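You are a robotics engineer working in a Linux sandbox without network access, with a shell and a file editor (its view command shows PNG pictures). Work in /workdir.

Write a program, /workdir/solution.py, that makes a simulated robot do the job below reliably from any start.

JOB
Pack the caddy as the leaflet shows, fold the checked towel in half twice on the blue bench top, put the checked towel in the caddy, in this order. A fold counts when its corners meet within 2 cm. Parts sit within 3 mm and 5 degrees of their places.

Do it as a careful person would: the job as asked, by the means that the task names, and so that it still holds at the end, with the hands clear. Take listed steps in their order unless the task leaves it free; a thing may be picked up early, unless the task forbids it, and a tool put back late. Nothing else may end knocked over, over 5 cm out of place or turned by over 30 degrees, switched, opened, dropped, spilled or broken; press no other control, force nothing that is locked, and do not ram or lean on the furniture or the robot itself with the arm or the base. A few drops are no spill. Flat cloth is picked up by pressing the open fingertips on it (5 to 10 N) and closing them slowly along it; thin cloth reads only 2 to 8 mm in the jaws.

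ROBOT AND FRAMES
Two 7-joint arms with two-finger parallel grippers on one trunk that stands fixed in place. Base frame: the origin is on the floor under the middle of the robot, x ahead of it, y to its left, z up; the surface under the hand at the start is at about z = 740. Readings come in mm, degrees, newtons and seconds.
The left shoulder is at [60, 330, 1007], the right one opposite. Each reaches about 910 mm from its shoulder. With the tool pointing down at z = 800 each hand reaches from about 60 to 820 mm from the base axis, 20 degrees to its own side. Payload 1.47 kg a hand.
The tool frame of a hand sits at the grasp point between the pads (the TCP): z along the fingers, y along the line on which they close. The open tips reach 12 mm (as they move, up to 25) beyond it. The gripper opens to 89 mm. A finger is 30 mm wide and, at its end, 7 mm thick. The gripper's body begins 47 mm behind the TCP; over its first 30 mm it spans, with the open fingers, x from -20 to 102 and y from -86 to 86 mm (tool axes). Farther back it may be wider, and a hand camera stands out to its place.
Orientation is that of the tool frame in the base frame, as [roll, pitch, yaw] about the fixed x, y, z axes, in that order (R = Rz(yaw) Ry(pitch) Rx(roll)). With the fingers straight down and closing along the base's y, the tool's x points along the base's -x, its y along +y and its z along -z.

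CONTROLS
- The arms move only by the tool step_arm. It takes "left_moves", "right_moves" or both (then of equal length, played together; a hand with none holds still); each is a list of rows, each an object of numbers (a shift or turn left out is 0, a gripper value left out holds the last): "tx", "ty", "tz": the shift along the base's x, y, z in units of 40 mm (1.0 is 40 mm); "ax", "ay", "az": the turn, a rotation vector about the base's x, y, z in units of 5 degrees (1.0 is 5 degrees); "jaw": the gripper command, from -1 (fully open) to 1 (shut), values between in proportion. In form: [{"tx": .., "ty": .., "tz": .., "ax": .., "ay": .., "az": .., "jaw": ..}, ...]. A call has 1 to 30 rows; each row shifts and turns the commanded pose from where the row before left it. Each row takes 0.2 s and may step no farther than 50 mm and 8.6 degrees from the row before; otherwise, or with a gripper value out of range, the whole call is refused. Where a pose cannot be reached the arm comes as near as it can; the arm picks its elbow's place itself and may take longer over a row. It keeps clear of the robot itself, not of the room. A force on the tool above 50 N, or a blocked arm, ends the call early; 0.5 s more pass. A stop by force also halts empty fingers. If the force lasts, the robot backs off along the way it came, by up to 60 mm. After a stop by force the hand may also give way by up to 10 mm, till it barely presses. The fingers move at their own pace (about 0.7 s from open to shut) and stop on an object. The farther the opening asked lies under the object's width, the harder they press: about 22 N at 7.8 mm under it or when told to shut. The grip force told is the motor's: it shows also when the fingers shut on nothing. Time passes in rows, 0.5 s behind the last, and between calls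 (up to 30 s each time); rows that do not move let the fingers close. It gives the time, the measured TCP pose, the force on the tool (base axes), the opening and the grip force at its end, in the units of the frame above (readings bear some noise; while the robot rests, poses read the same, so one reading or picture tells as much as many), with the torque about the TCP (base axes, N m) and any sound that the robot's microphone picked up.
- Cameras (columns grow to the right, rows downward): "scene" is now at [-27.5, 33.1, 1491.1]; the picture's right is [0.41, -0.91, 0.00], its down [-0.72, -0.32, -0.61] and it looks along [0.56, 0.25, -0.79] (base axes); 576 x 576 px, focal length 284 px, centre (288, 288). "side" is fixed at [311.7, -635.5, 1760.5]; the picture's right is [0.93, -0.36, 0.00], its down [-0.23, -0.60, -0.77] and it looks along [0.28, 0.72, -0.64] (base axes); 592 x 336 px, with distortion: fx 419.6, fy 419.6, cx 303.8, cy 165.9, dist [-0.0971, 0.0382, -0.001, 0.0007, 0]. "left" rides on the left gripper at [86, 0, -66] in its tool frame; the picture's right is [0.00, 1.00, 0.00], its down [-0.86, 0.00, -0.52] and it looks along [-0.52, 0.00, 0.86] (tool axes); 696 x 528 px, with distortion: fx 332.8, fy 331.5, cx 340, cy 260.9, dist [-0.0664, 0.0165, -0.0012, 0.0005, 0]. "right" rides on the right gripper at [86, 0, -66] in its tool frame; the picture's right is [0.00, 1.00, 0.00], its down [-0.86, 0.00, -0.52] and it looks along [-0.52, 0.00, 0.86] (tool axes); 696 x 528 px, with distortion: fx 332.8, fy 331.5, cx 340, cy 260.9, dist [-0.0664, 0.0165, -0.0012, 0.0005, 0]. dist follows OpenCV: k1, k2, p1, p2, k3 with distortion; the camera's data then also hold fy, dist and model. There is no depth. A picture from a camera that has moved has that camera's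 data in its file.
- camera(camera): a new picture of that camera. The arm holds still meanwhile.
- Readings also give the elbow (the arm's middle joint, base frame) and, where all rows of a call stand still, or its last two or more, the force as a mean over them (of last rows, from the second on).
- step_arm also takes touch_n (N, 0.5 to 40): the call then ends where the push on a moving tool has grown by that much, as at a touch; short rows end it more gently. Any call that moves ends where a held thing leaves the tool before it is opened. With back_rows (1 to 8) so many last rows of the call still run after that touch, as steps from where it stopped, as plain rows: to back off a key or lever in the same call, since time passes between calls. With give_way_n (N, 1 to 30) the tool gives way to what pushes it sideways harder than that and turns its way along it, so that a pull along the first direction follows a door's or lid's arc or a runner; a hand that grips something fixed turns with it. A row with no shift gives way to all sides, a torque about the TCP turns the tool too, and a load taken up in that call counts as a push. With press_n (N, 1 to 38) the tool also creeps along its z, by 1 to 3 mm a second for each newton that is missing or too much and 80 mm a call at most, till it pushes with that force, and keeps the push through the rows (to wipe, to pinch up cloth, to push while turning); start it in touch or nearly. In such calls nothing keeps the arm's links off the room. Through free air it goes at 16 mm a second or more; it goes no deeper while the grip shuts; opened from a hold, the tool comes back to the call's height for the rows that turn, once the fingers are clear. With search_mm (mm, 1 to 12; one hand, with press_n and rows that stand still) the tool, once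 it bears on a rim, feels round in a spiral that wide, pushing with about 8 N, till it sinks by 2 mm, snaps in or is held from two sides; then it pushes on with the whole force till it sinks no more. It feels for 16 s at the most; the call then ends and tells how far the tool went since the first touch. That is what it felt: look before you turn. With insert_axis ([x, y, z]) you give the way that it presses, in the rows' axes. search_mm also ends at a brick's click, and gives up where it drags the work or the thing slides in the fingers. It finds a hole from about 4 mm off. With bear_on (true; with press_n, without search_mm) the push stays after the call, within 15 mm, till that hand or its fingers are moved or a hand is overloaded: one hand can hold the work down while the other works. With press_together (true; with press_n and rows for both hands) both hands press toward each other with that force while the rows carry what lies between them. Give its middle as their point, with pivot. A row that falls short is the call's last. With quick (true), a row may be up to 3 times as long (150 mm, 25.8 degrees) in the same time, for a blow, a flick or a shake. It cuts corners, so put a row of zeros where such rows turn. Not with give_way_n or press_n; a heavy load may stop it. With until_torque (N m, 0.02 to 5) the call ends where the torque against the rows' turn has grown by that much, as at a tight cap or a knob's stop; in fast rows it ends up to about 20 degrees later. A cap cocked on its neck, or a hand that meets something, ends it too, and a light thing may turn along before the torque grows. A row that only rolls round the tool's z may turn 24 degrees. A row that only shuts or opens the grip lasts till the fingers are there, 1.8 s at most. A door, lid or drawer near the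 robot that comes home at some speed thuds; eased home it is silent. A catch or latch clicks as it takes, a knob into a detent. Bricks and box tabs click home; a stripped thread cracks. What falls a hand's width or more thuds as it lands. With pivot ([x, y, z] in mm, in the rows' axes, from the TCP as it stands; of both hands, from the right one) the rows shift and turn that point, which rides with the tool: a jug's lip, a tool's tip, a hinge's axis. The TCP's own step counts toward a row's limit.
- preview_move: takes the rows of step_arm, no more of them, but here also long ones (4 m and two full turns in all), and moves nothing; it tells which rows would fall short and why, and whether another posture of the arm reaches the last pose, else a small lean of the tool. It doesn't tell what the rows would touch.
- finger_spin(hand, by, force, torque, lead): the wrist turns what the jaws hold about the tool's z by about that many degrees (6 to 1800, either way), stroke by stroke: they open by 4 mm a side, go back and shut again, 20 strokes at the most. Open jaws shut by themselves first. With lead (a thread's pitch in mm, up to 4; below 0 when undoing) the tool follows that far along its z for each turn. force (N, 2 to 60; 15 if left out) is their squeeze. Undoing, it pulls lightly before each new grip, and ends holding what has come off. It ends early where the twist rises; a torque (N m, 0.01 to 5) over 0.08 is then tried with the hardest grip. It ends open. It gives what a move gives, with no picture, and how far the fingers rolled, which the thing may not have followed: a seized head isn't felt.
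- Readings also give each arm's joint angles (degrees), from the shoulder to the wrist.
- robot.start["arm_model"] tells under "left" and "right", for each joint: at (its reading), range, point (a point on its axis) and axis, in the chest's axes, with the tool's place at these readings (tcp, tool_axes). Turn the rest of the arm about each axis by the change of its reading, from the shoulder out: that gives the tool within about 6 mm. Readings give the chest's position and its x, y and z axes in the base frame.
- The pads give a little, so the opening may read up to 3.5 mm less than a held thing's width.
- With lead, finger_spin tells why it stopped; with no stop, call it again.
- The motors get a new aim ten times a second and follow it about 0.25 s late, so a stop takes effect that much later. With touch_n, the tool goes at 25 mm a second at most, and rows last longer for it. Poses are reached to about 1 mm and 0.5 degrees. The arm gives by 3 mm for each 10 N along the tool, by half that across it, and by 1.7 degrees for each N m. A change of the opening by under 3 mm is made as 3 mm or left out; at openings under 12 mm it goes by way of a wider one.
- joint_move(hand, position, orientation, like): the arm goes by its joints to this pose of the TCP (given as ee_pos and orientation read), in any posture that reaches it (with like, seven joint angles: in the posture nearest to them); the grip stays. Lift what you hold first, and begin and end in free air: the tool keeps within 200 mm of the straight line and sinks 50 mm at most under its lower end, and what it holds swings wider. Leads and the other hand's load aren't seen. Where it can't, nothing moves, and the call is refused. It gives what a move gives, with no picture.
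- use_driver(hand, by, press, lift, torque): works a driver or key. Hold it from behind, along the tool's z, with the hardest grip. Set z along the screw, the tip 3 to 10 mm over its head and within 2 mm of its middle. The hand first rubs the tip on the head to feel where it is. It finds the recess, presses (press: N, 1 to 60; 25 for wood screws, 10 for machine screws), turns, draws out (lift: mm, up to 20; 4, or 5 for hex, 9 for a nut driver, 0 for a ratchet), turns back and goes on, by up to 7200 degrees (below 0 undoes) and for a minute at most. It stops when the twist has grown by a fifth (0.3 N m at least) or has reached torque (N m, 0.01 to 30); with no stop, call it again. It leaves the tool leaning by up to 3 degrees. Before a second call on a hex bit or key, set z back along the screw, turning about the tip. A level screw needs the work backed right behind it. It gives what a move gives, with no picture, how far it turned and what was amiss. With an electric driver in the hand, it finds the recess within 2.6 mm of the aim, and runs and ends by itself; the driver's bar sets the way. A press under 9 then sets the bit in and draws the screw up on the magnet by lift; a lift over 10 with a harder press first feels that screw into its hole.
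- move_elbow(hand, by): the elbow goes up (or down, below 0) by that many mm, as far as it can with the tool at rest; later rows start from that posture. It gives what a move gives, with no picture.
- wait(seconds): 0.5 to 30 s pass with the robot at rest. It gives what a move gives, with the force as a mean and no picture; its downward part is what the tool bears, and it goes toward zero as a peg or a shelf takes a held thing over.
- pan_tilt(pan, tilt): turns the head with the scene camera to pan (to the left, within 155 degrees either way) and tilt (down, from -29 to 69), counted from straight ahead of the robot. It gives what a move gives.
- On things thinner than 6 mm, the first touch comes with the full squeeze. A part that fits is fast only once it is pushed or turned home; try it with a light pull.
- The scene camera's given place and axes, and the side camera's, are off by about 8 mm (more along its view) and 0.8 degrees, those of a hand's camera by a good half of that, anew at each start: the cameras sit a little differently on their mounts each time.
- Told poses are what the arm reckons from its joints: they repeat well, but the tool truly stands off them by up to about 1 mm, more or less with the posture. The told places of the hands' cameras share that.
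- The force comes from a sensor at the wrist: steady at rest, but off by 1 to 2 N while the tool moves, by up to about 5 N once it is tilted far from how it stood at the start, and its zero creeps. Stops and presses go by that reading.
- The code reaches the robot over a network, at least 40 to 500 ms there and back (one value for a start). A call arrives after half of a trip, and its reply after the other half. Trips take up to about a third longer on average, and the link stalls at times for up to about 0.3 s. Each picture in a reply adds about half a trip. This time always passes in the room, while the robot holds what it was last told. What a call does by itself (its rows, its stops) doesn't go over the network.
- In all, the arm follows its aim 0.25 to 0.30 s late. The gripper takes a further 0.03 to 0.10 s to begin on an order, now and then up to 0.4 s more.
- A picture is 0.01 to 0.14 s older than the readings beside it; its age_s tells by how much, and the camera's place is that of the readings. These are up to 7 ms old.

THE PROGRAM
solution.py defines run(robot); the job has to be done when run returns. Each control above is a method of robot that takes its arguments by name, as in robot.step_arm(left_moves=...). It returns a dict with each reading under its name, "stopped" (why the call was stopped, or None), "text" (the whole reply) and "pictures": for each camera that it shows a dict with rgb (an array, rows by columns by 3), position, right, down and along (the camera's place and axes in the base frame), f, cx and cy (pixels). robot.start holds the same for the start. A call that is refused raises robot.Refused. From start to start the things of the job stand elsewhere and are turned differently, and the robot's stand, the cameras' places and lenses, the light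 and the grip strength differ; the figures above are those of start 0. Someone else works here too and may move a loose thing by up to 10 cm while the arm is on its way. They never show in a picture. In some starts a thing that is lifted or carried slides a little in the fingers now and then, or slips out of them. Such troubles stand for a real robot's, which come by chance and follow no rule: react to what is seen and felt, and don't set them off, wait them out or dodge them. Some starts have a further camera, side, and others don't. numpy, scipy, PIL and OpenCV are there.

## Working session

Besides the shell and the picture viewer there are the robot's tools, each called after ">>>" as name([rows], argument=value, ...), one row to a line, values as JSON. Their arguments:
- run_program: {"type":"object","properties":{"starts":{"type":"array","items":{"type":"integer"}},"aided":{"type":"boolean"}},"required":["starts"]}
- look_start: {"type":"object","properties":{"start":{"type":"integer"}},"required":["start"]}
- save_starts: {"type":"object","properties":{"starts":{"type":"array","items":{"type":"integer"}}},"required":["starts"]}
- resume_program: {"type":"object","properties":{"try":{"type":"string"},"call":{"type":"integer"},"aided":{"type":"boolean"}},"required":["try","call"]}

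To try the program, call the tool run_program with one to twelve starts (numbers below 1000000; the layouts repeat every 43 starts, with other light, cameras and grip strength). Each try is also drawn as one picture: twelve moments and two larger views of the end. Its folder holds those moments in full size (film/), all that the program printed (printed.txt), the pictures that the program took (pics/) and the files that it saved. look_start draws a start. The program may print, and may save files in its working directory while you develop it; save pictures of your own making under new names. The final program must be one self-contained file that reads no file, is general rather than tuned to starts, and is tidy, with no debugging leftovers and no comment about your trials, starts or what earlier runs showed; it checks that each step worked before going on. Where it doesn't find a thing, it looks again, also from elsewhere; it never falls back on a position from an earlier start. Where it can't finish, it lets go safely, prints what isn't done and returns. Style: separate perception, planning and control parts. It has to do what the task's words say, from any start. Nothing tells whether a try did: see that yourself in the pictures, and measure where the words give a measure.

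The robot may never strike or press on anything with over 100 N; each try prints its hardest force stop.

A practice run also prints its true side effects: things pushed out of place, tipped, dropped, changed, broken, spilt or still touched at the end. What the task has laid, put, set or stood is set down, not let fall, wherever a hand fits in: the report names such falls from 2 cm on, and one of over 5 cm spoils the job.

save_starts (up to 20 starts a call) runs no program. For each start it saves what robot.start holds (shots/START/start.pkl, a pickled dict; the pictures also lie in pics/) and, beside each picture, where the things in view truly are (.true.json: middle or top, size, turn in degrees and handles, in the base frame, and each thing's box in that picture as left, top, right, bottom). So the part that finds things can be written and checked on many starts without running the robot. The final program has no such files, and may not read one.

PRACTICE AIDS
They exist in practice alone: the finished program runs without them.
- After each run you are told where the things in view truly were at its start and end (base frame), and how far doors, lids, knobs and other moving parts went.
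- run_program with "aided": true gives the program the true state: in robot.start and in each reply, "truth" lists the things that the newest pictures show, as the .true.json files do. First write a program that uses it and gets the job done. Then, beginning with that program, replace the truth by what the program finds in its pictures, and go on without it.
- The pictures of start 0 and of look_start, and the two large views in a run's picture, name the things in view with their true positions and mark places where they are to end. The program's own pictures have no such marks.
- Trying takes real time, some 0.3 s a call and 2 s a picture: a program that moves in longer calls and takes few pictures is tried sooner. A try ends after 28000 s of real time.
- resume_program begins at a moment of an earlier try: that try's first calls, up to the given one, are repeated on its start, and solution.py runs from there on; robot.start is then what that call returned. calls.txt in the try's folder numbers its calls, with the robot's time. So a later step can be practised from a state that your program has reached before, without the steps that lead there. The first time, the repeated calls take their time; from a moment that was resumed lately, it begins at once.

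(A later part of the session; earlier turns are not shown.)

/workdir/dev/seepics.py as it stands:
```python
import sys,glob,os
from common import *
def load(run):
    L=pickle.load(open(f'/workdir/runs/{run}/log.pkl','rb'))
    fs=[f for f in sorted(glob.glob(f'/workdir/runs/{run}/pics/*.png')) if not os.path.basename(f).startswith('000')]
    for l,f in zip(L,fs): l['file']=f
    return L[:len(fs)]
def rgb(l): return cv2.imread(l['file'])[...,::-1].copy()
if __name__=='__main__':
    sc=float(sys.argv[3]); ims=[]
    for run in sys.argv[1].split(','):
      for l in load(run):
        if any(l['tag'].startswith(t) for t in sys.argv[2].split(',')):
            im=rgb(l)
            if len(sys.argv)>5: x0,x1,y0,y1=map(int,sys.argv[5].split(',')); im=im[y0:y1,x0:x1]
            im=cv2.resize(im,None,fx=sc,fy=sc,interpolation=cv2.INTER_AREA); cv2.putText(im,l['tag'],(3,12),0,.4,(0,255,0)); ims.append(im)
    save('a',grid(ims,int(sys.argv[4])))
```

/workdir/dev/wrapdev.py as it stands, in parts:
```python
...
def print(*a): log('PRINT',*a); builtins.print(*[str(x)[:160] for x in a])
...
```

```bash
cd /workdir; cat src/c_plan.py
```

```text
# ======================================================================================
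# Planning
# ======================================================================================

def hand_points(opening):
    """Points on the fingers, the gripper, its camera and the wrist, in the tool frame."""
    outline = finger_outline(opening)
    along = np.concatenate([np.linspace(a, b, 5)[:-1] for a, b in zip(outline, outline[1:])])
    pad = [(15, opening / 2, tip_reach(opening) - back) for back in (0, 13, 26, 39)]
    fingers = [(across * x, side * y, z) for x, y, z in [*along, *pad] for across in (-1, -.5, 0, .5, 1) for side in (-1, 1)]
    wrist = [(*(heading(angle) * radius), z) for angle in range(0, 360, 24)
             for z, radius in ((-125, 42), (-150, 46), (-180, 48), (-210, 55), (-250, 65), (-300, 65))]
    return np.concatenate([fingers, wrist, box_points((-22, -50, -120), (22, 50, -47), 15),
                           box_points((-56, -20, -120), (-30, 20, -77), 14), box_points((20, -24, -112), (76, 24, -84), 19),
                           box_points((74, -46, -98), (112, 46, -57), 14)])


@dataclass
class Scene:
    """What is known of the bench, and how much room there is over it."""
    corner: np.ndarray = None
    caddy: Frame = None
    leaflet: Frame = None
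    towel: Cloth = None
    loose: dict = field(default_factory=dict)
    packed: list = field(default_factory=list)

    @property
    def parts(self):
        return [*self.loose.values(), *(seated(kind, self.caddy) for kind in self.packed)]

    def without(self, kind):
        return replace(self, loose={other: part for other, part in self.loose.items() if other != kind})

    def spots(self, spacing):
        """A grid over the bench, with the height of what a part would rest on."""
        grid = np.stack(np.meshgrid(*(np.arange(low, low + size, spacing) for low, size in zip(self.corner, BENCH_SIZE))), -1)
        spots = at_height(grid.reshape(-1, 2), 0.0)
        if self.towel:
            spots[np.all(np.abs(self.towel.frame.to_local(spots)) < self.towel.size / 2, 1), 2] = TOWEL_Z
        local = self.caddy.to_local(spots)
        inside = np.all(np.abs(local) < CADDY_HALF, 1)
        spots[inside, 2] = np.where(local[inside, 1] > BLOCK_FROM_Y, BLOCK_Z, FLOOR_Z)
        local = self.leaflet.to_local(spots)
        return spots[(local[:, 0] < 0) | (np.abs(local[:, 1]) > LEAFLET_HALF_WIDTH)]

    def room(self, points):
        """The distance from each point to the nearest thing that stands on the bench."""
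        z = points[..., 2]
        gaps = [np.full(z.shape, 200.0)]

        def prism(outside, top):
            gaps.append(np.hypot(np.maximum(outside, 0), np.maximum(z - top, 0)))

        def beyond(local, middle, half):
            return np.linalg.norm(np.maximum(np.abs(local - middle) - half, 0), axis=-1)

        for part in self.parts:
            if not part.lying:
                distance = np.linalg.norm(points[..., :2] - part.middle[:2], axis=-1)
                for bottom, top, lower, upper, _ in part.kind.sections:
                    prism(distance - max(lower, upper), part.foot[2] + max(bottom * part.axis[2], top * part.axis[2]))
            else:
                local = Frame(*part.middle[:2], bearing(part.axis)).to_local(points)
                prism(beyond(local, 0, (part.kind.height / 2, part.kind.radius)), part.points[:, 2].max())
        if self.caddy:
            local = self.caddy.to_local(points)
            inside = np.min(np.array(TRAY_HALF) - np.abs(local - TRAY_MIDDLE), axis=-1)
            prism(np.maximum(beyond(local, 0, CADDY_HALF), inside), np.where(local[..., 1] < BLOCK_FROM_Y + 2, WALL_Z, BLOCK_Z))
            peg = next(kind.seat for kind in KINDS if kind.on_peg)
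            prism(np.linalg.norm(local - peg, axis=-1) - PEG_RADIUS, PEG_Z)
        if self.leaflet:
            local = self.leaflet.to_local(points)
            front = np.clip(z, 0, LEAFLET_HEIGHT) * LEAFLET_LEAN / LEAFLET_HEIGHT
            outside = np.hypot(np.maximum(np.maximum(0.89 * (front - local[..., 0]), local[..., 0] - LEAFLET_DEPTH), 0),
                               np.maximum(np.abs(local[..., 1]) - LEAFLET_HALF_WIDTH, 0))
            prism(outside - 10, LEAFLET_HEIGHT + 10)
        if self.towel:
            prism(beyond(self.towel.frame.to_local(points), 0, self.towel.size / 2), 3)
        return np.min(gaps, 0)

    def clearance(self, poses, points, spare=0):
        """For each pose, the least room left round points of the tool frame; those within spare of the
        TCP's own plane may come 6 mm nearer."""
        placed = np.array([pose[:3] + points @ axes_of(pose).T for pose in poses])
        near = points[:, 2] > -spare
        room = self.room(placed)
        room = np.minimum(np.where(near & (room > 1.5), room + 6 * (placed[..., 2] > BLOCK_Z), room),
                          np.where(near, 200, placed[..., 2]))
        return room.min(1)


def nearby(spots, point, reach):
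    return spots[np.linalg.norm(spots[:, :2] - point[:2], axis=1) < reach]


def reach_to_spare(hand, pose):
    """How much longer the arm is than the pose needs; below zero it is out of reach."""
    along = axes_of(pose)[:, 2]
    to_shoulder = SHOULDER[hand] - (pose[:3] - 247 * along)
    axial = to_shoulder @ along
    stretch = np.hypot(axial, length(to_shoulder - axial * along) - 76)
    return min(640 - stretch, stretch - 170)


def outward(hand, point):
    """The azimuth at which the wrist's last joint is in the middle of its range."""
    return bearing(np.asarray(point)[:2] - SHOULDER[hand][:2])


def look_pose(target, azimuth, tilt, distance):
    """The pose from which the hand's camera sees the target a little above the picture's middle."""
    pose = pose_of(0, 0, 0, azimuth, tilt)
    pose[:3] = target - axes_of(pose) @ (CAMERA_IN_HAND + distance * np.array([-0.36, 0, 0.933]))
    return pose


def plan_looks(scene, point, turns, distance, tilts=21):
    """For each turn from the arm's own direction, the nearest pose in reach that looks down on the point."""
    poses = []
    for turn, tilt in np.broadcast(turns, tilts):
        choices = (look_pose(point, outward("left", point) + turn * share, tilt + more, distance)
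                   for share in (1, 0.7, 0.4) for more in (0, 12, 24, 36))
        poses += islice((pose for pose in choices if reach_to_spare("left", pose) > 0
                         and scene.clearance([pose], hand_points(FULL_OPENING))[0] > 20), 1)
    return poses


def holding_pose(part, azimuth, tilt):
    """The pose that has the part between the pads, 12 mm from their tips. The fingers' lowest corner is at
    a standing part's tip height, or under a lying part's axis; then the azimuth snaps to that axis."""
    kind, lean = part.kind, np.radians(tilt)
    corner = 12 * np.cos(lean) + 15 * abs(np.sin(lean))
    if part.lying:
        azimuth += (bearing(part.axis) - azimuth + 90) % 180 - 90
        point = at_height(part.foot + part.axis * (kind.tip_height + 17), part.ground + max(2.5, kind.radius - 15) + corner)
    else:
        point = at_height(part.middle, part.ground + kind.tip_height + corner)
    pose = pose_of(*point, azimuth, tilt)
    pose[:3] -= axes_of(pose)[:, 2] * (tip_reach(2 * kind.grip_radius) - 12)
    return pose


def resting_pose(part, grasp, spot, azimuth, lean=0):
    """The pose, at this azimuth, that rests the part which is held at grasp on a spot, leaning toward the azimuth:
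    by 0 it stands, by 90 either way it lies and by 180 it is upside down."""
    in_hand = part.axis @ axes_of(grasp)
    pose = pose_of(0, 0, 0, azimuth, wrap(np.degrees(np.arctan2(in_hand[0], -in_hand[2])) - lean))
    turned = part.carried(grasp, pose)
    pose[:3] = spot - at_height(turned.middle, turned.ground)
    return pose


def approach_opening(kind):
    return 2 * kind.grip_radius + 18


def release_opening(kind):
    return 2 * kind.grip_radius + 9


def headroom(part):
    """How far the hand rises from a grasp to be well clear of the part."""
    return 2 * part.kind.radius + 30 if part.lying else part.kind.height - part.kind.tip_height + 22


def rank_poses(scene, poses, opening, rise):
    """The left hand's poses that are in reach, also rise higher, and clear of the scene, as (score, pose), best first."""
    poses = [pose for pose in poses if abs(pose[3] - outward("left", pose)) < 160
             and min(reach_to_spare("left", pose), reach_to_spare("left", shifted(pose, z=rise))) > 0]
    if not poses:
        return []
    room = scene.clearance(poses, hand_points(opening), spare=1)
    scored = [(min(gap, 16) - 0.02 * abs(pose[3] - outward("left", pose)) + 0.05 * min(reach_to_spare("left", pose), 60)
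               - max(0.1 * pose[4], -0.4 * pose[4]), pose) for gap, pose in zip(room, poses) if gap > 4]
    return sorted(scored, key=lambda item: -item[0])


def azimuths(point, step=10):
    return outward("left", point) + np.arange(-140, 141, step)


def rank_grasps(scene, part, tilt):
    others = scene.without(part.kind)
    if 0 < part.ground < FLOOR_Z / 2:
        others = replace(others, towel=None)
    choices = outward("left", part.middle) + np.array([-180, 0, 180]) if part.lying else azimuths(part.foot)
    return rank_poses(others, [holding_pose(part, azimuth, tilt) for azimuth in choices], approach_opening(part.kind), 90)


@dataclass(frozen=True)
class Transfer:
    """A way to move a part: it is grasped, and rested on a spot as resting_pose has it."""
    score: float
    part: Part
    grasp: np.ndarray
    spot: np.ndarray
    azimuth: float
    lean: float


def plan_transfers(scene, part, spots, leans=(0,)):
    """The ways to rest a part on one of the spots, best first. One that is laid down points along the arm."""
    plans = []
    for tilt, lean in product((0, 15, 30, 42, 52, 60, 68, -15, -25), leans):
        for (score, grasp), spot in product(rank_grasps(scene, part, tilt)[:2], spots):
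            choices = outward("left", spot) + np.arange(-30, 31, 15) if abs(lean) == 90 else azimuths(spot)
            if -45 < resting_pose(part, grasp, spot, 0, lean)[4] < 80:
                poses = [resting_pose(part, grasp, spot, azimuth, lean) for azimuth in choices]
                plans += [Transfer(score + more, part, grasp, spot, release[3], lean) for more, release
                          in rank_poses(scene.without(part.kind), poses, release_opening(part.kind), 110)[:2]]
    return sorted(plans, key=lambda plan: -plan.score)


def plan_setting_aside(scene, part, grasp):
    """The pose that rests the part which is held at grasp on a free spot, upright if that can be."""
    for lean in (0, 90, -90):
        poses = [resting_pose(part, grasp, spot, azimuth, lean) for spot in free_spots(scene) for azimuth in azimuths(spot, 20)]
        for _, pose in rank_poses(scene, [pose for pose in poses if -45 < pose[4] < 80], release_opening(part.kind), 110):
            return pose
    raise Trouble("there is no free spot")


def free_spots(scene, count=3):
    """Roomy places within easy reach where a part can wait, well apart from each other."""
    spots = scene.spots(20)
    spots = spots[(spots[:, 2] < FLOOR_Z) & np.all(spots[:, :2] > scene.corner + 70, 1)]
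    scores = np.minimum(replace(scene, towel=None).room(at_height(spots, 15)), 130) - 15 * (spots[:, 2] > 0)
    scores -= 0.4 * np.abs(np.linalg.norm(spots[:, :2] - SHOULDER["left"][:2], axis=1) - 470)
    if scene.towel:
        inside = np.min(scene.towel.size / 2 - np.abs(scene.towel.frame.to_local(spots)), 1)
        scores[(inside > -40) & (inside < 70)] = -np.inf
    chosen = []
    for _ in range(count):
        chosen.append(spots[np.argmax(scores)])
        scores[np.linalg.norm(spots - chosen[-1], axis=1) < 90] = -np.inf
    return chosen


def plan_packing(scene, kind):
    """The ways to make the next move toward packing a kind: its part into its seat; or else to a free spot,
    as near to upright as can be; or else a neighbour out of its way."""
    part = scene.loose[kind]
    plans = plan_transfers(scene, part, [seated(kind, scene.caddy).foot])
    for leans in ((0,), (90, -90), (180,)):
        plans = plans or plan_transfers(scene, part, free_spots(scene), leans)
    for other in sorted(scene.without(kind).loose.values(), key=lambda other: length(other.middle - part.middle)):
        if not plans and any(rank_grasps(scene.without(other.kind), part, tilt) for tilt in (0, 30, 52)):
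            plans = plan_transfers(scene, other, free_spots(scene), (0, 90, -90, 180) if other.lean > 45 else (0,))
    if not plans:
        raise Trouble(f"there is no way to move the {kind.name}")
    return plans


def plan_route(scene, hand, start, goal, points, lowest, margin=18):
    """Poses that lead up from start, across and down to goal, with the points of the tool frame at
    least at the height lowest and clear of the scene while they cross."""
    def floor(pose):
        return lowest - (points @ axes_of(pose)[2]).min()

    def raised(pose, z):
        """The pose as near to that height as is in reach."""
        steps = [shifted(pose, z=rise) for rise in np.linspace(max(z - pose[2], 0), 0, 12)]
        return next((step for step in steps if reach_to_spare(hand, step) > 0), pose)

    def drawn_in(pose, pull):
        return shifted(pose, *-heading(outward(hand, pose)) * np.clip(length(pose[:2] - SHOULDER[hand][:2]) - 340, 0, pull))

    level = max(floor(start + (goal - start) * share) for share in np.linspace(0, 1, 5))
    routes = []
    for extra, pull in product((0, 30, 60, 100, 150, 200), (0, 70, 150, 230)):
        stations = (start, drawn_in(start, pull), drawn_in(goal, pull), goal)
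        routes.append((extra + 0.7 * pull, [raised(pose, level + extra) for pose in stations]))
    best_cost, best = np.inf, None
    for cost, crossing in sorted(routes, key=lambda route: route[0]):
        if cost >= best_cost:
            break
        poses = crossing[:1] + [pose for a, b in zip(crossing, crossing[1:]) for pose in between(a, b, 25, 12)]
        if min(reach_to_spare(hand, pose) for pose in poses) < -4:
            continue
        room = scene.clearance(poses, points).min()
        cost += 25 * max(margin - room, 0) + 5 * max(0, *(floor(pose) - pose[2] for pose in poses))
        if room > 4 and cost < best_cost:
            best_cost, best = cost, crossing
    if best is None:
        raise Trouble("there is no free way for the hand")
    return best + [goal]


def tips_at(point, z, azimuth, roll=0.0):
    """The pose that has the shut fingertips at this place."""
    pose = pose_of(*point[:2], z, azimuth, 0, roll)
    pose[:3] -= axes_of(pose)[:, 2] * TIP_LENGTH
    return pose


def plan_first_fold(towel, corner):
    """Both hands pinch the towel's middle line near its ends and lift it, so that the halves hang side by side,
    and lay them down with the right end over the bench's edge. Gives the paths of both hands by stage."""
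    left, right = towel.corners[2:].mean(0), towel.corners[:2].mean(0)
    half = length(left - right) / 2 - 25
    start = np.array([*(left + right) / 2, bearing(left - right) - 90])
    goal = np.array([corner[0] + 179, corner[1] - OVERHANG + half + 25, 0])

    def paths(stations):
        return {hand: [tips_at(place[:2] + side * half * heading(place[2] + 90), z, place[2] - side * 90) for place, z in stations]
                for hand, side in SIDE.items()}

    def along(stations):
        return paths([(goal + (x, 0, 0), z) for x, z in stations])

    return {"approach": paths([(start, 100), (start, 14)]), "touch": paths([(start, -16)]), "peel": paths([(start, 30)]),
            "lift": paths([(place, 160) for place in np.linspace(start, goal + (60, 0, 0), 5)]),
            "lay": along([(75, 135), (55, 105), (-35, 20), (-75, 8)]), "leave": along([(-115, 10), (-115, 150)])}


def plan_second_fold(strip, corner):
    """The right hand takes the strip's overhanging end and turns it over onto the other end. Gives its paths by stage."""
    right, left = strip.frame.to_base([(0, -strip.size[1] / 2), (0, strip.size[1] / 2)])
    start = np.array([right[0], corner[1] - 1.5])
    way = unit(left - right)
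    goal = left - way * (start[1] - right[1] + 8)
    turns = np.linspace(0, np.pi, 25)[1:]
    return {"approach": [tips_at(start - (0, 56), 60, 0, 60), tips_at(start - (0, 46), 10, 0, 60)], "grasp": [tips_at(start, 0, 0, 60)],
            "fold": [tips_at(start + (goal - start) * (1 - np.cos(turn)) / 2, 85 * np.sin(turn) + 12 * turn / np.pi, 0,
                             60 - 72 * turn / np.pi) for turn in turns],
            "leave": [tips_at(goal + way * 35, 12, 0, -6), tips_at(goal + way * 20, 100, 0)]}


def plan_packet_grasp(packet, corner):
    """The left hand takes the folded towel's loose end, which hangs over the bench's near edge, toward the side
    with the four corners, which keeps them together. Gives its paths by stage."""
    def path(stations):
        return [tips_at((corner[0] + x, packet.frame.y + TOWARD_CORNERS), z, -90, roll) for x, z, roll in stations]

    return {"approach": path([(64, 150, 0), (0, 90, 36), (-16, 50, 45), (-16, 3, 48)]), "grasp": path([(-1, 0, 54)]),
            "lift": path([(9, 40, 45), (64, 130, 22), (124, 215, 0)])}


def plan_packet_laying(scene, hanging):
    """The paths, by stage, that lay the hanging towel along the caddy's tray, the same side up as before."""
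    middle, plans = scene.caddy.to_base(TRAY_MIDDLE), []
    ahead = outward("left", middle)
    for way in (scene.caddy.yaw, scene.caddy.yaw + 180):
        azimuth, lane = ahead + wrap(way + 90 - ahead), Frame(*middle, way)

        def path(stations):
            return [tips_at(lane.to_base((along, 4 - TOWARD_CORNERS)), FLOOR_Z + z, azimuth, roll) for along, z, roll in stations]

        curve = [(-98 + 164 * gone, 14 + (hanging - 14) * high, 5 + 10 * min(1, 1.5 * high))
                 for gone, high in ((0, 1.05), (0.22, 0.9), (0.47, 0.7), (0.73, 0.42), (0.88, 0.2), (1, 0))]
        plan = {"hover": path([(-98, hanging + 45, 15)]), "lay": path(curve), "leave": path([(88, 16, 0), (92, 36, 0), (92, 110, 0)])}
        poses = sum(plan.values(), [])
        spare = min(reach_to_spare("left", pose) for pose in poses)
        room = scene.clearance(poses, hand_points(30), spare=1).min()
        if spare > 0 and abs(azimuth - ahead) < 150:
            plans.append((min(spare, 30) + 4 * min(room, 12) - 0.1 * abs(azimuth - ahead) - 8 * np.cos(np.radians(way - ahead)), plan))
    if not plans:
        raise Trouble("the tray is out of reach")
    return max(plans, key=lambda plan: plan[0])[1]
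```

```bash
cd /workdir; sed -n 1,290p src/e_job.py
```

```text
# ======================================================================================
# The job: keeping the scene up to date
# ======================================================================================

LEFT_REST, RIGHT_REST = pose_of(400, 330, 330), pose_of(330, -480, 300, -20)
OVERVIEW = (pose_of(400, 620, 345, 25, 36), pose_of(450, 300, 325, 0, 40), pose_of(430, 20, 325, -15, 36),
            pose_of(350, 170, 300, -10, 15))
OTHER_OVERVIEW = (pose_of(420, 60, 260, -70, 20), pose_of(600, 60, 240, -20, 42), pose_of(600, 300, 330, 10, 42),
                  pose_of(400, 400, 270, 70, 15), pose_of(370, 720, 330, 60, 25))
SURE, LIKELY = 0.72, 0.5


class Lookout:
    """Carries the left hand's camera round and keeps the scene up to date with what it sees."""

    def __init__(self, hands):
        self.hands, self.scene = hands, Scene()
        self.mount, self.gains = None, np.ones(3)

    def look(self):
        hands = self.hands
        return View(hands.picture(), hands.pose("left"), hands.opening("left"), hands.level, self.mount, self.gains)

    def travel(self, goal, points, lowest, **options):
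        """Takes the left hand over everything to goal, by way of its rest if the arm has to unwind."""
        hands = self.hands

        def follow_route(goal):
            hands.move("left", *plan_route(self.scene, "left", hands.pose("left"), goal, points, lowest), **options)

        if hands.winding("left") < WOUND:
            follow_route(goal)
            if hands.winding("left") < STUCK:
                return
        follow_route(LEFT_REST)
        hands.unwind("left")
        follow_route(goal)

    def go(self, goal, opening):
        """Travels with the empty hand."""
        self.travel(goal, hand_points(opening), 125, opening=opening)

    def look_from(self, poses):
        """Pictures from those of the poses that the hand gets to."""
        views = []
        for pose in poses:
            try:
                self.go(pose, FULL_OPENING)
            except Trouble:
                continue
            views.append(self.look())
        if not views:
            raise Trouble("the camera could not be brought into place")
        return views

    def look_down_on(self, point, turns, distance, tilts=21):
        """Pictures of a point from above, at about these turns from the arm's own direction."""
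        return self.look_from(plan_looks(self.scene, point, turns, distance, tilts))

    def survey(self):
        """Finds the things of the job, and the camera's place on the hand."""
        scene, views = self.scene, []
        for poses in (OVERVIEW, OTHER_OVERVIEW, OVERVIEW):
            views += self.look_from(poses)
            self.gains[:] = white_balance(views[1:3] or views)
            try:
                self.calibrate(views)
            except Trouble as trouble:
                print(f"Looking again: {trouble}.")
                views = views if self.mount is None else []
                continue
            scene.corner = find_bench_corner(views)
            if scene.corner is not None:
                break
        else:
            raise Trouble("the bench and the caddy were not found")
        outline = find_towel(views, WORK_MIDDLE, 420, TOWEL_Z)
        scene.towel = None if outline is None else Cloth.around(outline, 0)
        self.find_parts(views, KINDS, scene.spots(4))

    def calibrate(self, views):
        """Finds the leaflet and the caddy, and then the camera's mount from several sides of the caddy."""
        scene = self.scene
        score, scene.leaflet = find_leaflet(views)
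        if score < 0.35:
            raise Trouble("the leaflet was not found")
        _, rough = outline_caddy(views, WORK_MIDDLE + (-100, 330), 300, range(0, 180, 3))
        nearest = min(views, key=lambda view: length(view.position[:2] - rough.origin))
        scene.caddy, _, mount, quality = max((fit_caddy([nearest], Scene(caddy=replace(rough, yaw=rough.yaw + turn)),
                                                        (20, 14, 10, 6, 4), np.zeros(6)) for turn in (0, 180)), key=lambda fit: fit[3])
        if quality < 0.5:
            raise Trouble("the caddy was not found")
        block = at_height(scene.caddy.to_base((0, 90)), BLOCK_Z)
        close = [nearest] + self.look_down_on(block, (95, 0, -95), 230, tilts=(0, 35, 0))
        for spans in ((20, 14, 10, 6), (6, 4, 3, 2)):
            scene.caddy, rise, mount, quality = fit_caddy(close, scene, spans, mount)
            for view in views + close:
                view.calibrate(mount)
        if quality < 0.6:
            raise Trouble("the pictures of the caddy do not agree")
        self.mount = mount
        if abs(rise) > 4:
            self.hands.level += rise
            raise Trouble("the bench is at another height")

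    def find_parts(self, views, kinds, spots, enough=SURE, least=LIKELY):
        """Looks for loose parts at the spots. The plain white one comes last, as labels look like it."""
        scene = self.scene
        for kind in sorted(kinds, key=lambda kind: kind.mark[0] == "white"):
            scene.loose.pop(kind, None)
            sights = sights_of(views, scene.parts)
            rating, part = search_part(sights, kind, spots, 1)
            if rating < enough:
                for stance, doubt in [(0, 0.0)] + [(-1, 0.08)] * kind.stands_on_head:
                    other_rating, other = search_part(sights, kind, spots, stance)
                    if other_rating - doubt > rating:
                        rating, part = other_rating, other
            if rating > least:
                scene.loose[kind] = part

    def search_for(self, kind, near=None):
        """Looks for a part that has gone missing: round a place, then all over the bench, then from elsewhere.
        Tells whether it was found."""
        rounds = [(OVERVIEW, np.inf), (OTHER_OVERVIEW, np.inf)]
        if near is not None:
            rounds.insert(0, (plan_looks(self.scene, at_height(near, 20), (35, -35), 300), 200))
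        for poses, reach in filter(lambda item: item[0], rounds):
            views = self.look_from(poses)
            self.follow_caddy(views)
            self.note_packed(views, [kind])
            if kind not in self.scene.packed:
                spots = self.scene.spots(4)
                self.find_parts(views, [kind], spots if reach == np.inf else nearby(spots, near, reach), enough=np.inf)
            if kind in self.scene.packed or kind in self.scene.loose:
                return True
        return False

    def follow_caddy(self, views, held=None):
        """Finds the caddy at or near its last place. Tells whether it did."""
        scene = replace(self.scene, loose={**self.scene.loose, **({held.kind: held} if held else {})})
        fits = [fit_caddy(views, scene, (10, 5, 3, 2))]
        if fits[0][3] < 0.7:
            _, rough = outline_caddy(views, scene.caddy.origin, 130, scene.caddy.yaw + np.arange(-45, 46, 3))
            fits.append(fit_caddy(views, replace(scene, caddy=rough), (16, 10, 5, 3, 2)))
        caddy, _, _, quality = max(fits, key=lambda fit: fit[3])
        found = quality > (0.36 if length(caddy.origin - scene.caddy.origin) < 8 else 0.45)
        if found:
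            self.scene.caddy = caddy
        return found

    def follow_parts(self, views):
        """Looks again for the loose parts that should show in the pictures and do not."""
        scene = self.scene
        for kind, part in list(scene.loose.items()):
            sights = sights_of(views, scene.without(kind).parts, part.middle)
            if share_in_sight(sights, part) > 0.7 and refine_part(sights, part)[0] < 0.4:
                self.find_parts(views, [kind], nearby(scene.spots(4), part.middle, 150), enough=np.inf, least=SURE)

    def note_packed(self, views, kinds):
        """Notes for each of the kinds whether it sits in its seat, rather than over it or elsewhere."""
        scene = self.scene
        for kind in kinds:
            part = seated(kind, scene.caddy)
            sights = sights_of(views, [other for other in scene.parts if other.kind != kind], part.middle)
            rating, found = refine_part(sights, part, BLOCK_Z)
            perched = refine_part(sights, Part(kind, part.foot + UP * (BLOCK_Z - FLOOR_Z)), BLOCK_Z)[0]
            sits = rating > max(0.4, perched - 0.03) and length(found.foot - part.foot) < 4.5
            scene.packed[:] = [other for other in scene.packed if other != kind]
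            if sits:
                scene.packed.append(kind)
                scene.loose.pop(kind, None)

    def measure_towel(self, near, yaw, z=4.0):
        """The rectangle round the towel, from pictures that show all of it; looks all over the bench if need be."""
        for _ in range(3):
            ahead = outward("left", near)
            views = self.look_down_on(at_height(near - 30 * heading(0), z), [np.clip(-ahead, -50, 50)], 400)
            outline = find_towel(views, near, 330, z)
            if outline is None:
                outline = find_towel(self.look_from(OVERVIEW), WORK_MIDDLE, 520, z)
                if outline is None:
                    break
            elif shows_all_round(views, outline, z):
                return Cloth.around(outline, yaw)
            else:
                near = Cloth.around(outline, yaw).frame.origin
                views += self.look_down_on(at_height(near, z), (-60, 60), 400)
                outline = find_towel(views, near, 330, z)
                if shows_all_round(views, outline, z):
                    return Cloth.around(outline, yaw)
            near = Cloth.around(outline, yaw).frame.origin
        raise Trouble("the towel is not to be seen as a whole")


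# ======================================================================================
# The job: packing
# ======================================================================================

class Packer:
    """Brings the parts into their seats with the left hand. The held part is as it was with the hand at grasp."""

    def __init__(self, hands, lookout):
        self.hands, self.lookout, self.scene = hands, lookout, lookout.scene
        self.last_seen = {}
        self.part = self.grasp = None

    def pack_all(self):
        """Packs the parts in the leaflet's order, and then checks them all together."""
        for _ in range(2):
            for kind in KINDS:
                self.pack(kind)
            views = self.lookout.look_down_on(at_height(self.scene.caddy.to_base((0, 95)), BLOCK_Z), (35, -35), 300)
            self.lookout.follow_caddy(views)
            self.lookout.note_packed(views, KINDS)
            if len(self.scene.packed) == len(KINDS):
                return

    def pack(self, kind):
        failures = 0
        for _ in range(16):
            if kind in self.scene.packed or failures > 5:
                return
            try:
                if kind in self.scene.loose:
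                    plans = plan_packing(self.scene, kind)
                    self.transfer(plans[failures // 2 * 3 % len(plans)])
                elif not self.lookout.search_for(kind, self.last_seen.pop(kind, None)):
                    print(f"The {kind.name} is nowhere to be seen.")
                    return
            except Trouble as trouble:
                print(f"Packing the {kind.name}: {trouble}.")
                failures += 1
                self.hands.put_down("left")

    def transfer(self, plan):
        """Moves a part, unless it turns out to be elsewhere than planned."""
        hands, lookout, kind = self.hands, self.lookout, plan.part.kind
        into_seat = length(plan.spot - seated(kind, self.scene.caddy).foot) < 1
        part = self.approach(plan.part, plan.grasp)
        if part is None:
            return
        self.take(part, holding_pose(part, *plan.grasp[3:5]))
        try:
            if not into_seat:
                self.set_down(resting_pose(self.part, self.grasp, plan.spot, plan.azimuth, plan.lean))
            elif not self.seat(plan.azimuth):
                self.set_down(plan_setting_aside(self.scene, self.part, self.grasp))
                raise Trouble("it did not go into its seat")
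        finally:
            part = self.part.carried(self.grasp, hands.pose("left"))
            self.last_seen[kind] = part.middle
        hands.grip(["left"], [release_opening(kind)] * 3)
        hands.move("left", shifted(hands.pose("left"), z=headroom(part) + 10), step=20)
        views = [lookout.look()]
        if into_seat:
            lookout.follow_caddy(views, seated(kind, self.scene.caddy))
            lookout.note_packed(views, [kind])

    def approach(self, part, grasp):
        """Hovers over the part and looks at it closely. Gives the part, if it is where it was thought to be."""
        scene, lookout, kind = self.scene, self.lookout, part.kind
        lookout.go(shifted(grasp, z=headroom(part)), approach_opening(kind))
        views = [lookout.look()]
        before = dict(scene.loose)
        lookout.follow_parts(views)
        rating, found = refine_part(sights_of(views, scene.without(kind).parts, part.middle), scene.loose.get(kind, part))
        self.last_seen[kind] = part.middle
        if rating < 0.4:
            scene.loose.pop(kind, None)
            return None
        scene.loose[kind] = found
        unchanged = all(length(other.foot - before[other.kind].foot) < 9 for other in scene.loose.values())
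        return found if unchanged and found.lying == part.lying else None

    def take(self, part, grasp):
        """Goes down round the part and grasps it, which centres it between the pads."""
        hands, kind = self.hands, part.kind
        del self.scene.loose[kind]
        hands.move("left", shifted(grasp, z=headroom(part) - 8), step=15)
        if hands.feel("left", grasp, 6) and hands.pose("left")[2] > grasp[2] + 4:
            raise Trouble("the fingers met something on their way down")
        hands.shut(["left"], approach_opening(kind) - 5, 2 * kind.grip_radius - 5, 5)
        if not -7 < hands.opening("left") - 2 * kind.grip_radius < 4:
            raise Trouble("the fingers did not close on it")
        self.grasp = hands.pose("left")
        closing = axes_of(self.grasp)[:, 1]
        self.part = Part(kind, part.foot + closing * ((self.grasp[:3] - part.foot) @ closing), part.axis)

    def carry(self, goal):
        """Takes the held part to the pose goal, low but with room for it to slide down in the fingers."""
```

```bash
cd /workdir; sed -n 290,520p src/e_job.py; cat dev/wrapdev.py
```

```text
        """Takes the held part to the pose goal, low but with room for it to slide down in the fingers."""
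        hands, part = self.hands, self.part
        body = np.concatenate([part.points, part.points - UP * 12])
        points = np.concatenate([hand_points(hands.opening("left")), (body - self.grasp[:3]) @ axes_of(self.grasp)])
        self.lookout.travel(goal, points, 18, step=30)
        if not hands.holds("left"):
            raise Trouble("it slipped out")

    def sight_caddy(self):
        """Looks past the held part for the caddy. Tells whether it was seen."""
        view = self.lookout.look()
        return self.lookout.follow_caddy([view], self.part.carried(self.grasp, view.pose))

    def seat(self, azimuth):
        """Brings the held part over its seat and pushes it home. Tells whether it went in."""
        hands, scene, kind = self.hands, self.scene, self.part.kind
        depth, radii = BLOCK_Z - FLOOR_Z, [6, 9]

        def seated_pose(azimuth):
            return resting_pose(self.part, self.grasp, seated(kind, scene.caddy).foot, azimuth)

        for _ in range(5):
            expected = scene.caddy.to_base(kind.seat)
            for height in (35, 125):
                self.carry(shifted(seated_pose(azimuth), z=depth + height))
                if self.sight_caddy():
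                    break
            else:
                return False
            if length(scene.caddy.to_base(kind.seat) - expected) > 12:
                ranked = rank_poses(scene, map(seated_pose, azimuths(expected)), release_opening(kind), 110)
                azimuth = ranked[0][1][3] if ranked else azimuth
                continue
            home, radius = seated_pose(azimuth), radii.pop(0)
            hands.move("left", shifted(home, z=depth + 25), step=15)
            hands.feel("left", shifted(home, z=-8), 3, step=3)
            if hands.pose("left")[2] > home[2] + 2:
                hands.push_home("left", radius)
            if not hands.holds("left"):
                raise Trouble("it slipped out")
            if hands.pose("left")[2] < home[2] + 9:
                return True
            if not radii:
                break
        return False

    def set_down(self, pose):
        """Brings the held part over a resting pose and lowers it till it rests."""
        self.carry(shifted(pose, z=25))
        self.hands.feel("left", shifted(pose, z=-10), 3, step=3)


# ======================================================================================
# The job: the towel
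# ======================================================================================

class Folder:
    """Folds the towel with both hands and lays it in the tray."""

    def __init__(self, hands, lookout):
        self.hands, self.lookout, self.scene = hands, lookout, lookout.scene
        self.towel = self.scene.towel
        self.flat_size = None

    def measure(self, near, yaw, z=4.0):
        self.towel = self.lookout.measure_towel(np.asarray(near)[:2], yaw, z)
        return self.towel

    def rest_right_hand(self):
        pose = self.hands.pose("right")
        self.hands.move("right", pose_of(pose[0], pose[1] - 60, max(pose[2], 200), pose[3]), RIGHT_REST, opening=FULL_OPENING)
        if self.hands.winding("right") > WOUND:
            self.hands.unwind("right")

    def fold_once(self):
        hands, scene = self.hands, self.scene
        for _ in range(4):
            flat = self.measure(self.towel.frame.origin if self.towel else WORK_MIDDLE, 0, TOWEL_Z)
            self.flat_size = flat.size if self.flat_size is None else self.flat_size
            plan = plan_first_fold(flat, scene.corner)
            self.lookout.go(shifted(plan["approach"]["left"][0], z=60), 52)
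            hands.move("right", shifted(plan["approach"]["right"][0], y=-60, z=100), opening=52)
            hands.move_both(plan["approach"])
            for hand in SIDE:
                hands.feel(hand, plan["touch"][hand][0], 3, step=2.5)
            hands.grip(SIDE, [52, 52, 52, *range(47, 13, -5), 0, 0, 0, 0], press_n=7)
            if self.both_hold() and not hands.play(hands.rows(plan["peel"], 10, 8)) and self.both_hold():
                break
            print("The towel was not pinched with both hands; trying again.")
            hands.play(hands.rows({hand: [shifted(path[-1], z=-8)] for hand, path in plan["approach"].items()}, 10, 8))
            hands.grip(SIDE, [20, 35, 52])
            hands.move_both({hand: path[:1] for hand, path in plan["approach"].items()})
            self.rest_right_hand()
        else:
            raise Trouble("the towel could not be pinched")
        hands.move_both(plan["lift"], step=22, settle=3)
        hands.move_both(plan["lay"], step=15)
        hands.grip(SIDE, [15, 30])
        hands.move_both(plan["leave"], step=15)
        self.rest_right_hand()
        strip = self.measure(scene.corner + (175, self.flat_size[1] / 2 - OVERHANG), 0)
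        self.check_fold(strip.size, self.flat_size / (2, 1), (9, 17))

    def both_hold(self):
        return all(1.2 < self.hands.opening(hand) < 9 for hand in SIDE)

    @staticmethod
    def check_fold(size, expected, allowed):
        if np.any(size - expected > allowed) or np.any(size - expected < -20):
            raise Trouble(f"the folded towel measures {size.round()} mm instead of {expected.round()}")

    def fold_again(self):
        hands, corner = self.hands, self.scene.corner
        for _ in range(4):
            strip = self.towel
            error = strip.frame.y - strip.size[1] / 2 - (corner[1] - OVERHANG)
            if abs(error) > 8 or abs(strip.frame.yaw) > 4:
                self.slide(strip.frame.origin - (0, error), 0)
                continue
            plan = plan_second_fold(strip, corner)
            self.lookout.go(pose_of(330, corner[1] + 520, 260, -60), FULL_OPENING)
            hands.move("right", shifted(plan["approach"][0], z=80), *plan["approach"], opening=55)
            hands.move("right", *plan["grasp"], step=10)
            hands.shut(["right"], 47, 10, 8)
            if 1.2 < hands.opening("right") < 14:
                break
            print("The strip's end was not grasped; trying again.")
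            hands.grip(["right"], [25, 40, 55])
            hands.move("right", *plan["approach"][::-1], step=15)
            self.rest_right_hand()
            self.measure(strip.frame.origin, 0)
        else:
            raise Trouble("the strip's end could not be grasped")
        hands.move("right", *plan["fold"], step=25)
        hands.grip(["right"], [15, 30])
        hands.move("right", *plan["leave"], step=15)
        self.rest_right_hand()
        packet = self.measure(strip.frame.to_base((0, strip.size[1] / 4)), 90)
        self.check_fold(packet.size, self.flat_size[::-1] / 2, (6, 15))

    def slide(self, place, yaw):
        """Presses on the towel with spread fingertips and slides it to a place and a yaw."""
        hands, frame = self.hands, self.towel.frame
        turn = float(np.clip(wrap(yaw - frame.yaw), -110, 110))
        azimuth = -60 - turn / 2
        azimuth += (frame.yaw - azimuth + 90) % 180 - 90
        self.lookout.go(tips_at(frame.origin, 17, azimuth), 80)
        hands.feel("left", tips_at(frame.origin, -14, azimuth), 2, step=2.5)
        start = hands.pose("left")
        poses = [start, *between(start, start + pose_of(*(place - frame.origin), 0, turn), 12, 5)]
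        hands.play({"left": pause(3) + [row_from(a, b) for a, b in zip(poses, poses[1:])] + pause(2)}, press_n=5)
        hands.move("left", shifted(hands.pose("left"), z=50))
        self.measure(place, frame.yaw + turn)

    def bring_to_edge(self):
        """Slides the folded towel till its loose end hangs over the bench's near edge."""
        corner = self.scene.corner
        for _ in range(5):
            frame, size = self.towel.frame, self.towel.size
            place = np.array([corner[0] - OVERHANG + size[0] / 2, max(60, corner[1] + 105)])
            turn = abs(wrap(180 - frame.yaw))
            if turn < 3 and abs(frame.x - place[0]) < 4 and abs(frame.y - place[1]) < 40:
                return
            self.slide(place + (60 * (turn > 20), 0), 180)
        raise Trouble("the towel could not be slid to the bench's edge")

    def put_in_caddy(self):
        hands, scene, lookout = self.hands, self.scene, self.lookout
        if not lookout.follow_caddy(lookout.look_down_on(at_height(scene.caddy.origin, BLOCK_Z), [0], 330)):
            lookout.follow_caddy(lookout.look_from(OVERVIEW))
        hanging = self.towel.size[0] - OVERHANG + 2
        laying = plan_packet_laying(scene, hanging)
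        for _ in range(3):
            self.bring_to_edge()
            plan = plan_packet_grasp(self.towel, scene.corner)
            lookout.go(plan["approach"][0], 55)
            hands.move("left", *plan["approach"][1:])
            hands.move("left", *plan["grasp"], step=10)
            hands.shut(["left"], 47, 10, 8)
            if 3 < hands.opening("left") < 16:
                break
            print("The folded towel was not grasped; trying again.")
            hands.grip(["left"], [25, 40, 55])
            hands.move("left", *plan["approach"][::-1], step=15)
            self.measure(self.towel.frame.origin, 180)
        else:
            raise Trouble("the folded towel could not be grasped")
        hands.move("left", *plan["lift"], step=20)
        towel = box_points((TOWARD_CORNERS - 90, -20, TIP_LENGTH), (TOWARD_CORNERS + 72, 20, TIP_LENGTH + hanging + 10), 20)
        points = np.concatenate([hand_points(5), towel])
        upright = laying["hover"][0] * (1, 1, 1, 1, 1, 0) + pose_of(0, 0, 12)
        hands.move("left", *plan_route(scene, "left", hands.pose("left"), upright, points, 50), step=30)
        hands.move("left", *laying["hover"], settle=4)
        hands.move("left", *laying["lay"], step=18)
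        hands.grip(["left"], [15, 30])
        hands.move("left", *laying["leave"], step=12)
        self.check_in_tray()

    def check_in_tray(self):
        caddy = self.scene.caddy
        packet = self.measure(caddy.to_base(TRAY_MIDDLE), caddy.yaw, FLOOR_Z + 5)
        if np.any(np.abs(caddy.to_local(packet.corners) - TRAY_MIDDLE) > np.add(TRAY_HALF, 6)):
            raise Trouble("the towel is not wholly in the tray")
        self.check_fold(packet.size, self.flat_size[::-1] / 2, (20, 22))


def run(robot):
    hands = Hands(robot)
    lookout = Lookout(hands)
    to_do = ["the first fold", "the second fold", "putting the towel in the caddy"]
    try:
        start = {hand: hands.pose(hand) for hand in SIDE}
        hands.move_both({hand: [pose_of(*pose[:2], max(pose[2], 310), *pose[3:])] for hand, pose in start.items()})
        hands.move("right", pose_of(*RIGHT_REST[:3], start["right"][3]), RIGHT_REST)
        lookout.survey()
        Packer(hands, lookout).pack_all()
        folder = Folder(hands, lookout)
        lookout.scene.towel = None
        for step in (folder.fold_once, folder.fold_again, folder.put_in_caddy):
            step()
            to_do.pop(0)
    except (Trouble, robot.Refused) as trouble:
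        print(f"Giving up: {trouble}.")
        for hand in SIDE:
            hands.put_down(hand)
    to_do[:0] = [f"packing the {kind.name}" for kind in KINDS if kind not in lookout.scene.packed]
    print("Not done: " + ", ".join(to_do) + "." if to_do else "The job is done.")


# ---------------------------------------------------------------- development logging
import pickle, time, traceback, builtins
_f=open('log.txt','w'); LOG=[]; _H=[None]
def log(*a): builtins.print('%6.1f'%(_H[0].state['t'] if _H[0] else 0),*a,file=_f,flush=True)
def print(*a): log('PRINT',*a); builtins.print(*[str(x)[:160] for x in a])
def _r(x):
    if isinstance(x,Part): return '%s@%s%s'%(x.kind.name[:4],x.foot.round(1).tolist(),'' if x.lean<.5 else ' ax%s'%x.axis.round(2).tolist())
    if isinstance(x,Frame): return 'F(%.1f,%.1f,%.1f)'%(x.x,x.y,x.yaw)
    if isinstance(x,Cloth): return 'Cloth(%s,%s)'%(_r(x.frame),x.size.round().tolist())
    if isinstance(x,Transfer): return _r((x.part,x.grasp,x.spot,x.azimuth,x.lean))
    if isinstance(x,Kind): return x.name
    if isinstance(x,np.ndarray): return str(x.round(1).tolist()) if x.size<9 else '[..]'
    if isinstance(x,(float,np.floating)): return '%.2f'%x
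    if isinstance(x,(tuple,list)): return '('+' '.join(_r(i) for i in x[:8])+')'
    if isinstance(x,(int,str,bool,np.bool_)) or x is None: return str(x)
    return '.'
_depth=[0]
def _trace(owner,name,args=True,quiet=False):
    f=getattr(owner,name) if owner else globals()[name]
    def g(*a,**k):
        if owner: log('>',name,_r(a[1:]) if args else '')
        _depth[0]+=quiet
        try: r=f(*a,**k)
        finally: _depth[0]-=quiet
        if r is not None and not _depth[0]: log('  ',name,_r(r) )
        return r
    setattr(owner,name,g) if owner else globals().__setitem__(name,g)
for n in ('fit_caddy','outline_caddy','find_leaflet','find_bench_corner','refine_part','shows_all_round'): _trace(None,n,quiet=n=='refine_part')
_trace(Hands,'unwind')
_trace(None,'search_part',quiet=True)
for n in ('search_for','follow_parts','note_packed','measure_towel'): _trace(Lookout,n)
for n in ('transfer','take','seat','set_down'): _trace(Packer,n)
for n in ('fold_once','fold_again','slide','put_in_caddy'): _trace(Folder,n)
_play=Hands.play
def play(self,rows,**o):
    _H[0]=self; r=_play(self,rows,**o); s=self.state
    for h in rows: log('   .',h[0],len(rows[h]),*o.items(),self.pose(h).round(1).tolist(),'F',s[h+'_contact_force'],'w',s[h+'_grip_width'],s[h+'_gripper_force'],'q',np.round(s[h+'_joint angles']).astype(int).tolist(),'E',np.round(s[h+'_elbow']).astype(int).tolist(),(r or '')[:90])
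    return r
Hands.play=play
def picture(self):
    r=self.robot.camera(camera='left'); p=dict(r['pictures']['left']); p.pop('rgb')
    tag=[f.name for f in traceback.extract_stack() if f.name in('run','survey','calibrate','approach','sight_caddy','transfer','search_for','pack_all','fold_once','fold_again','slide','put_in_caddy','check_in_tray')][-1]
    LOG.append(dict(tag=tag,pic=p,pose=self.pose('left'),w=self.opening('left'),truth=r.get('truth'),mount=_L[0].mount,gains=_L[0].gains,t=self.state['t'])); pickle.dump(LOG,open('log.pkl','wb')); log('PIC',len(LOG)-1,tag)
    return r['pictures']['left']
Hands.picture=picture
_L=[None]; _init=Lookout.__init__
def _i(self,h): _init(self,h); _L[0]=self
Lookout.__init__=_i
_run=run
def run(robot):
    try: _run(robot)
    except Exception as e: log(traceback.format_exc()); builtins.print('EXC',repr(e)[:200],[f.name for f in traceback.extract_tb(e.__traceback__)][-3:])
```

```bash
cd /workdir/dev; cat py pl.py seats.py spread.py ed.py; ./py -c "
import pickle
L=pickle.load(open('layouts.pkl','rb')); print(len(L)); k=list(L)[0]; print(type(L[k]),len(L[k])); print(str(L[k])[:1500])"
```

```text
#!/bin/bash
cd /workdir/dev; PYTHONPATH=/workdir/dev:$PYTHONPATH exec python "$@"
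from seepics import *
import time
SRC=['a_base','b1_view','b2_caddy','b3_parts','b4_bench','c_plan']
for f in SRC:
    if os.path.exists(f'/workdir/src/{f}.py'): exec(compile(open(f'/workdir/src/{f}.py').read(),f,'exec'))
NAMES={'tape roll':'tape roll','oil bottle':'oil bottle','torch':'pocket torch','capacitor':'round capacitor','solder tube':'solder tube','grease tin':'grease tin','fuse tube':'fuse tube','wire reel':'copper wire reel'}
def mkview(l,mount=None,gains=np.ones(3),level=835):
    p=dict(l['pic']); p['rgb']=rgb(l); return View(p,l['pose']-[0,0,level if l['pose'][2]>600 else 0,0,0,0],l['w'],level,mount,gains)
def tr(l): return {t['name']:t for t in l['truth']}
def tparts(l):
    T=tr(l); return {k:Part(k,np.array([*T[NAMES[k.name]]['centre'][:2],T[NAMES[k.name]]['centre'][2]-835-k.height/2])) for k in KINDS if NAMES[k.name] in T and T[NAMES[k.name]]['tilt']<10}
def tcaddy(l): t=tr(l)['wooden caddy']; return Frame(*t['centre'][:2],t['yaw'])
def draw(v,im,pts,col=(0,255,0)):
    for u in v.project(pts): cv2.circle(im,tuple(np.round(u*8).astype(int)),4,col,-1,cv2.LINE_AA,3)
import re,sys,glob,ast
import numpy as np
n=0;npush=0
for f in sorted(sum((glob.glob(f'/workdir/runs/{a}/log.txt') for a in sys.argv[1:]),[])):
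    T=open(f).read().splitlines()
    P=lambda s:np.array(ast.literal_eval(re.search(r'(\[[^\]]*\]) F',s)[1])); Fo=lambda s:re.search(r'F (\[[^\]]*\])',s)[1]
    for i,l in enumerate(T):
        if '> take' in l: k=l.split('(')[1][:4]
        if '> seat' in l: n+=1
        if 'search_mm' in l:
            npush+=1; M=[x for x in T[i-2:i+8] if ' . l ' in x]; j=M.index(l)
            a,b=P(M[j-1]),P(l); dt=float(l.split()[0])-float(M[j-1].split()[0])
            s='%s %s tilt %d dt %.0f moved %s F %s -> %s'%(f.split('/')[-2][2:],k,b[4],dt,(b-a)[:3].round(1),Fo(l),Fo(M[j+1]))
            if len(M)>j+3: s+=' rise %s'%(P(M[j+3])-P(M[j+2]))[:2].round(1)
            print(s)
print(n,npush)
from pl import *
import sys
for f in sorted(sum((glob.glob(f'/workdir/runs/{a}') for a in sys.argv[1:]),[])):
    run=f.split('/')[-1]; L=load(run); s=''; c0=None
    for i,l in enumerate(L):
        if not l['truth']: continue
        T=tr(l)
        if l['tag'] in('fold_once','fold_again','slide','put_in_caddy','check_in_tray') and 'checked towel' in T:
            t=T['checked towel']; c=np.array(t['own_corners'])
            d=np.linalg.norm(c[:,None]-c,axis=-1)
            if d.max()>400: continue
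            s+=' %s:%s'%(l['tag'][:1]+l['tag'][5:6],('%d'%d.max() if d.max()<150 else '%d/%d'%(d[0,1],d[2,3])))
            if l['tag']=='check_in_tray': s+=' top %d '%(t['top_z']-843)+str(tcaddy(l).to_local(c).round().astype(int).tolist())
    print(run,s)
def edit(f,*pairs):
    f='/workdir/'+f; s=open(f).read()
    for a,b in pairs:
        if isinstance(a,tuple): i=s.index(a[0]); j=s.index(a[1],i) if a[1] else len(s); s=s[:i]+b+s[j:]
        else: assert a in s,a; s=s.replace(a,b)
    open(f,'w').write(s)
43
<class 'tuple'> 2
({'caddy': (438.0, 597.0, -180.0), 'leaflet': None, 'towel': array([[321.,  66.],
       [600.,  68.],
       [594., 422.],
       [324., 423.]]), 'parts': {'tape roll': array([710., 315.,   0.]), 'oil bottle': array([617.,  10.,   0.]), 'torch': array([694., 541.,   0.]), 'capacitor': array([709., 208.,   0.]), 'solder tube': array([659., -53.,   0.]), 'grease tin': array([648., 406.,   0.]), 'fuse tube': array([788.,  86.,   0.]), 'wire reel': array([522.,  12.,   0.])}}, array([280., -95.]))
```

```bash
cd /workdir/dev; ./py seats.py '026*' | head -80
```

```text
6_start12 tape tilt 0 dt 18 moved [  2.5  -0.8 -21.2] F [-2.8, -1.0, 5.7] -> [-1.9, -1.2, 5.9] rise [0.  0.2]
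6_start12 torc tilt 0 dt 19 moved [  3.5  -0.3 -21.5] F [-1.0, -0.6, 7.4] -> [-0.7, -0.8, 7.5] rise [-1.1 -1.5]
6_start12 capa tilt 0 dt 3 moved [ -1.7  -0.9 -21.5] F [0.0, 0.0, 0.5] -> [-0.1, -0.2, 0.5] rise [0.2 0.1]
6_start12 fuse tilt -30 dt 5 moved [  1.   -1.4 -21.7] F [0.5, 0.6, 1.0] -> [0.2, 0.4, 0.5] rise [-0.2  0.1]
6_start14 fuse tilt 16 dt 8 moved [-2.8  0.  -4.7] F [0.6, 0.0, 0.1] -> [0.7, -0.4, 0.4] rise [-0.6  0. ]
6_start15 torc tilt 0 dt 18 moved [  1.   -0.6 -21.3] F [-3.6, -3.1, 9.3] -> [-3.5, -1.3, 8.6] rise [-0.4  0.5]
6_start16 capa tilt 14 dt 17 moved [ 0.  -2.8 -0.4] F [-1.5, 8.4, 7.3] -> [-1.5, 8.7, 7.0] rise [-0.4 -7.2]
6_start16 fuse tilt 1 dt 17 moved [-1.3 -1.9 -0.3] F [0.5, 2.4, 5.3] -> [0.6, 2.4, 5.0] rise [-1.4 -1.3]
6_start16 wire tilt -1 dt 18 moved [ -5.4   1.8 -15.9] F [3.2, 2.6, 2.1] -> [3.2, 2.5, 1.9] rise [-1.9 -0.9]
6_start18 oil  tilt 15 dt 17 moved [ 2.3 -1.9 -0.4] F [-2.5, 1.7, 5.1] -> [-2.3, 1.6, 5.1] rise [ 0.9 -2.4]
6_start18 sold tilt 14 dt 10 moved [ -0.4   0.5 -20.8] F [-0.4, -0.1, 1.6] -> [0.5, -0.4, 0.5] rise [0.  0.2]
6_start20 sold tilt -1 dt 18 moved [  2.   -0.2 -14.1] F [-8.0, 6.2, 6.7] -> [-8.1, 6.0, 6.8] rise [ 4.2 -5.1]
6_start20 grea tilt 15 dt 18 moved [ -8.1  -3.7 -15.3] F [0.5, -2.5, 8.4] -> [0.4, -2.5, 8.4] rise [-2.2  1.7]
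6_start20 wire tilt 29 dt 18 moved [ -2.7  -2.1 -12.1] F [-1.8, -0.4, 6.7] -> [-1.8, -0.5, 7.0] rise [-0.8 -0.1]
6_start23 oil  tilt 0 dt 6 moved [  3.9  -0.1 -22.2] F [-0.2, 0.2, 0.5] -> [-0.3, 0.0, 0.7] rise [ 0.  -0.2]
6_start24 torc tilt 0 dt 3 moved [  1.2  -0.9 -21.7] F [-0.3, -0.6, 0.5] -> [-0.3, -0.4, 0.0] rise [-0.2 -0.2]
6_start24 sold tilt 0 dt 5 moved [  0.9  -1.7 -21.8] F [0.4, -0.1, 0.9] -> [-0.3, -0.6, 0.5] rise [-0.6  0.1]
6_start24 grea tilt 42 dt 17 moved [-4.3 -1.9 -0.2] F [-0.7, -11.2, 8.1] -> [-0.1, -10.6, 7.9] rise [-3.1  7.6]
6_start24 fuse tilt 0 dt 17 moved [ 1.6  3.1 -0.1] F [-4.5, -13.2, 10.4] -> [-3.9, -12.6, 9.5] rise [-1.4  5.2]
69 19
```

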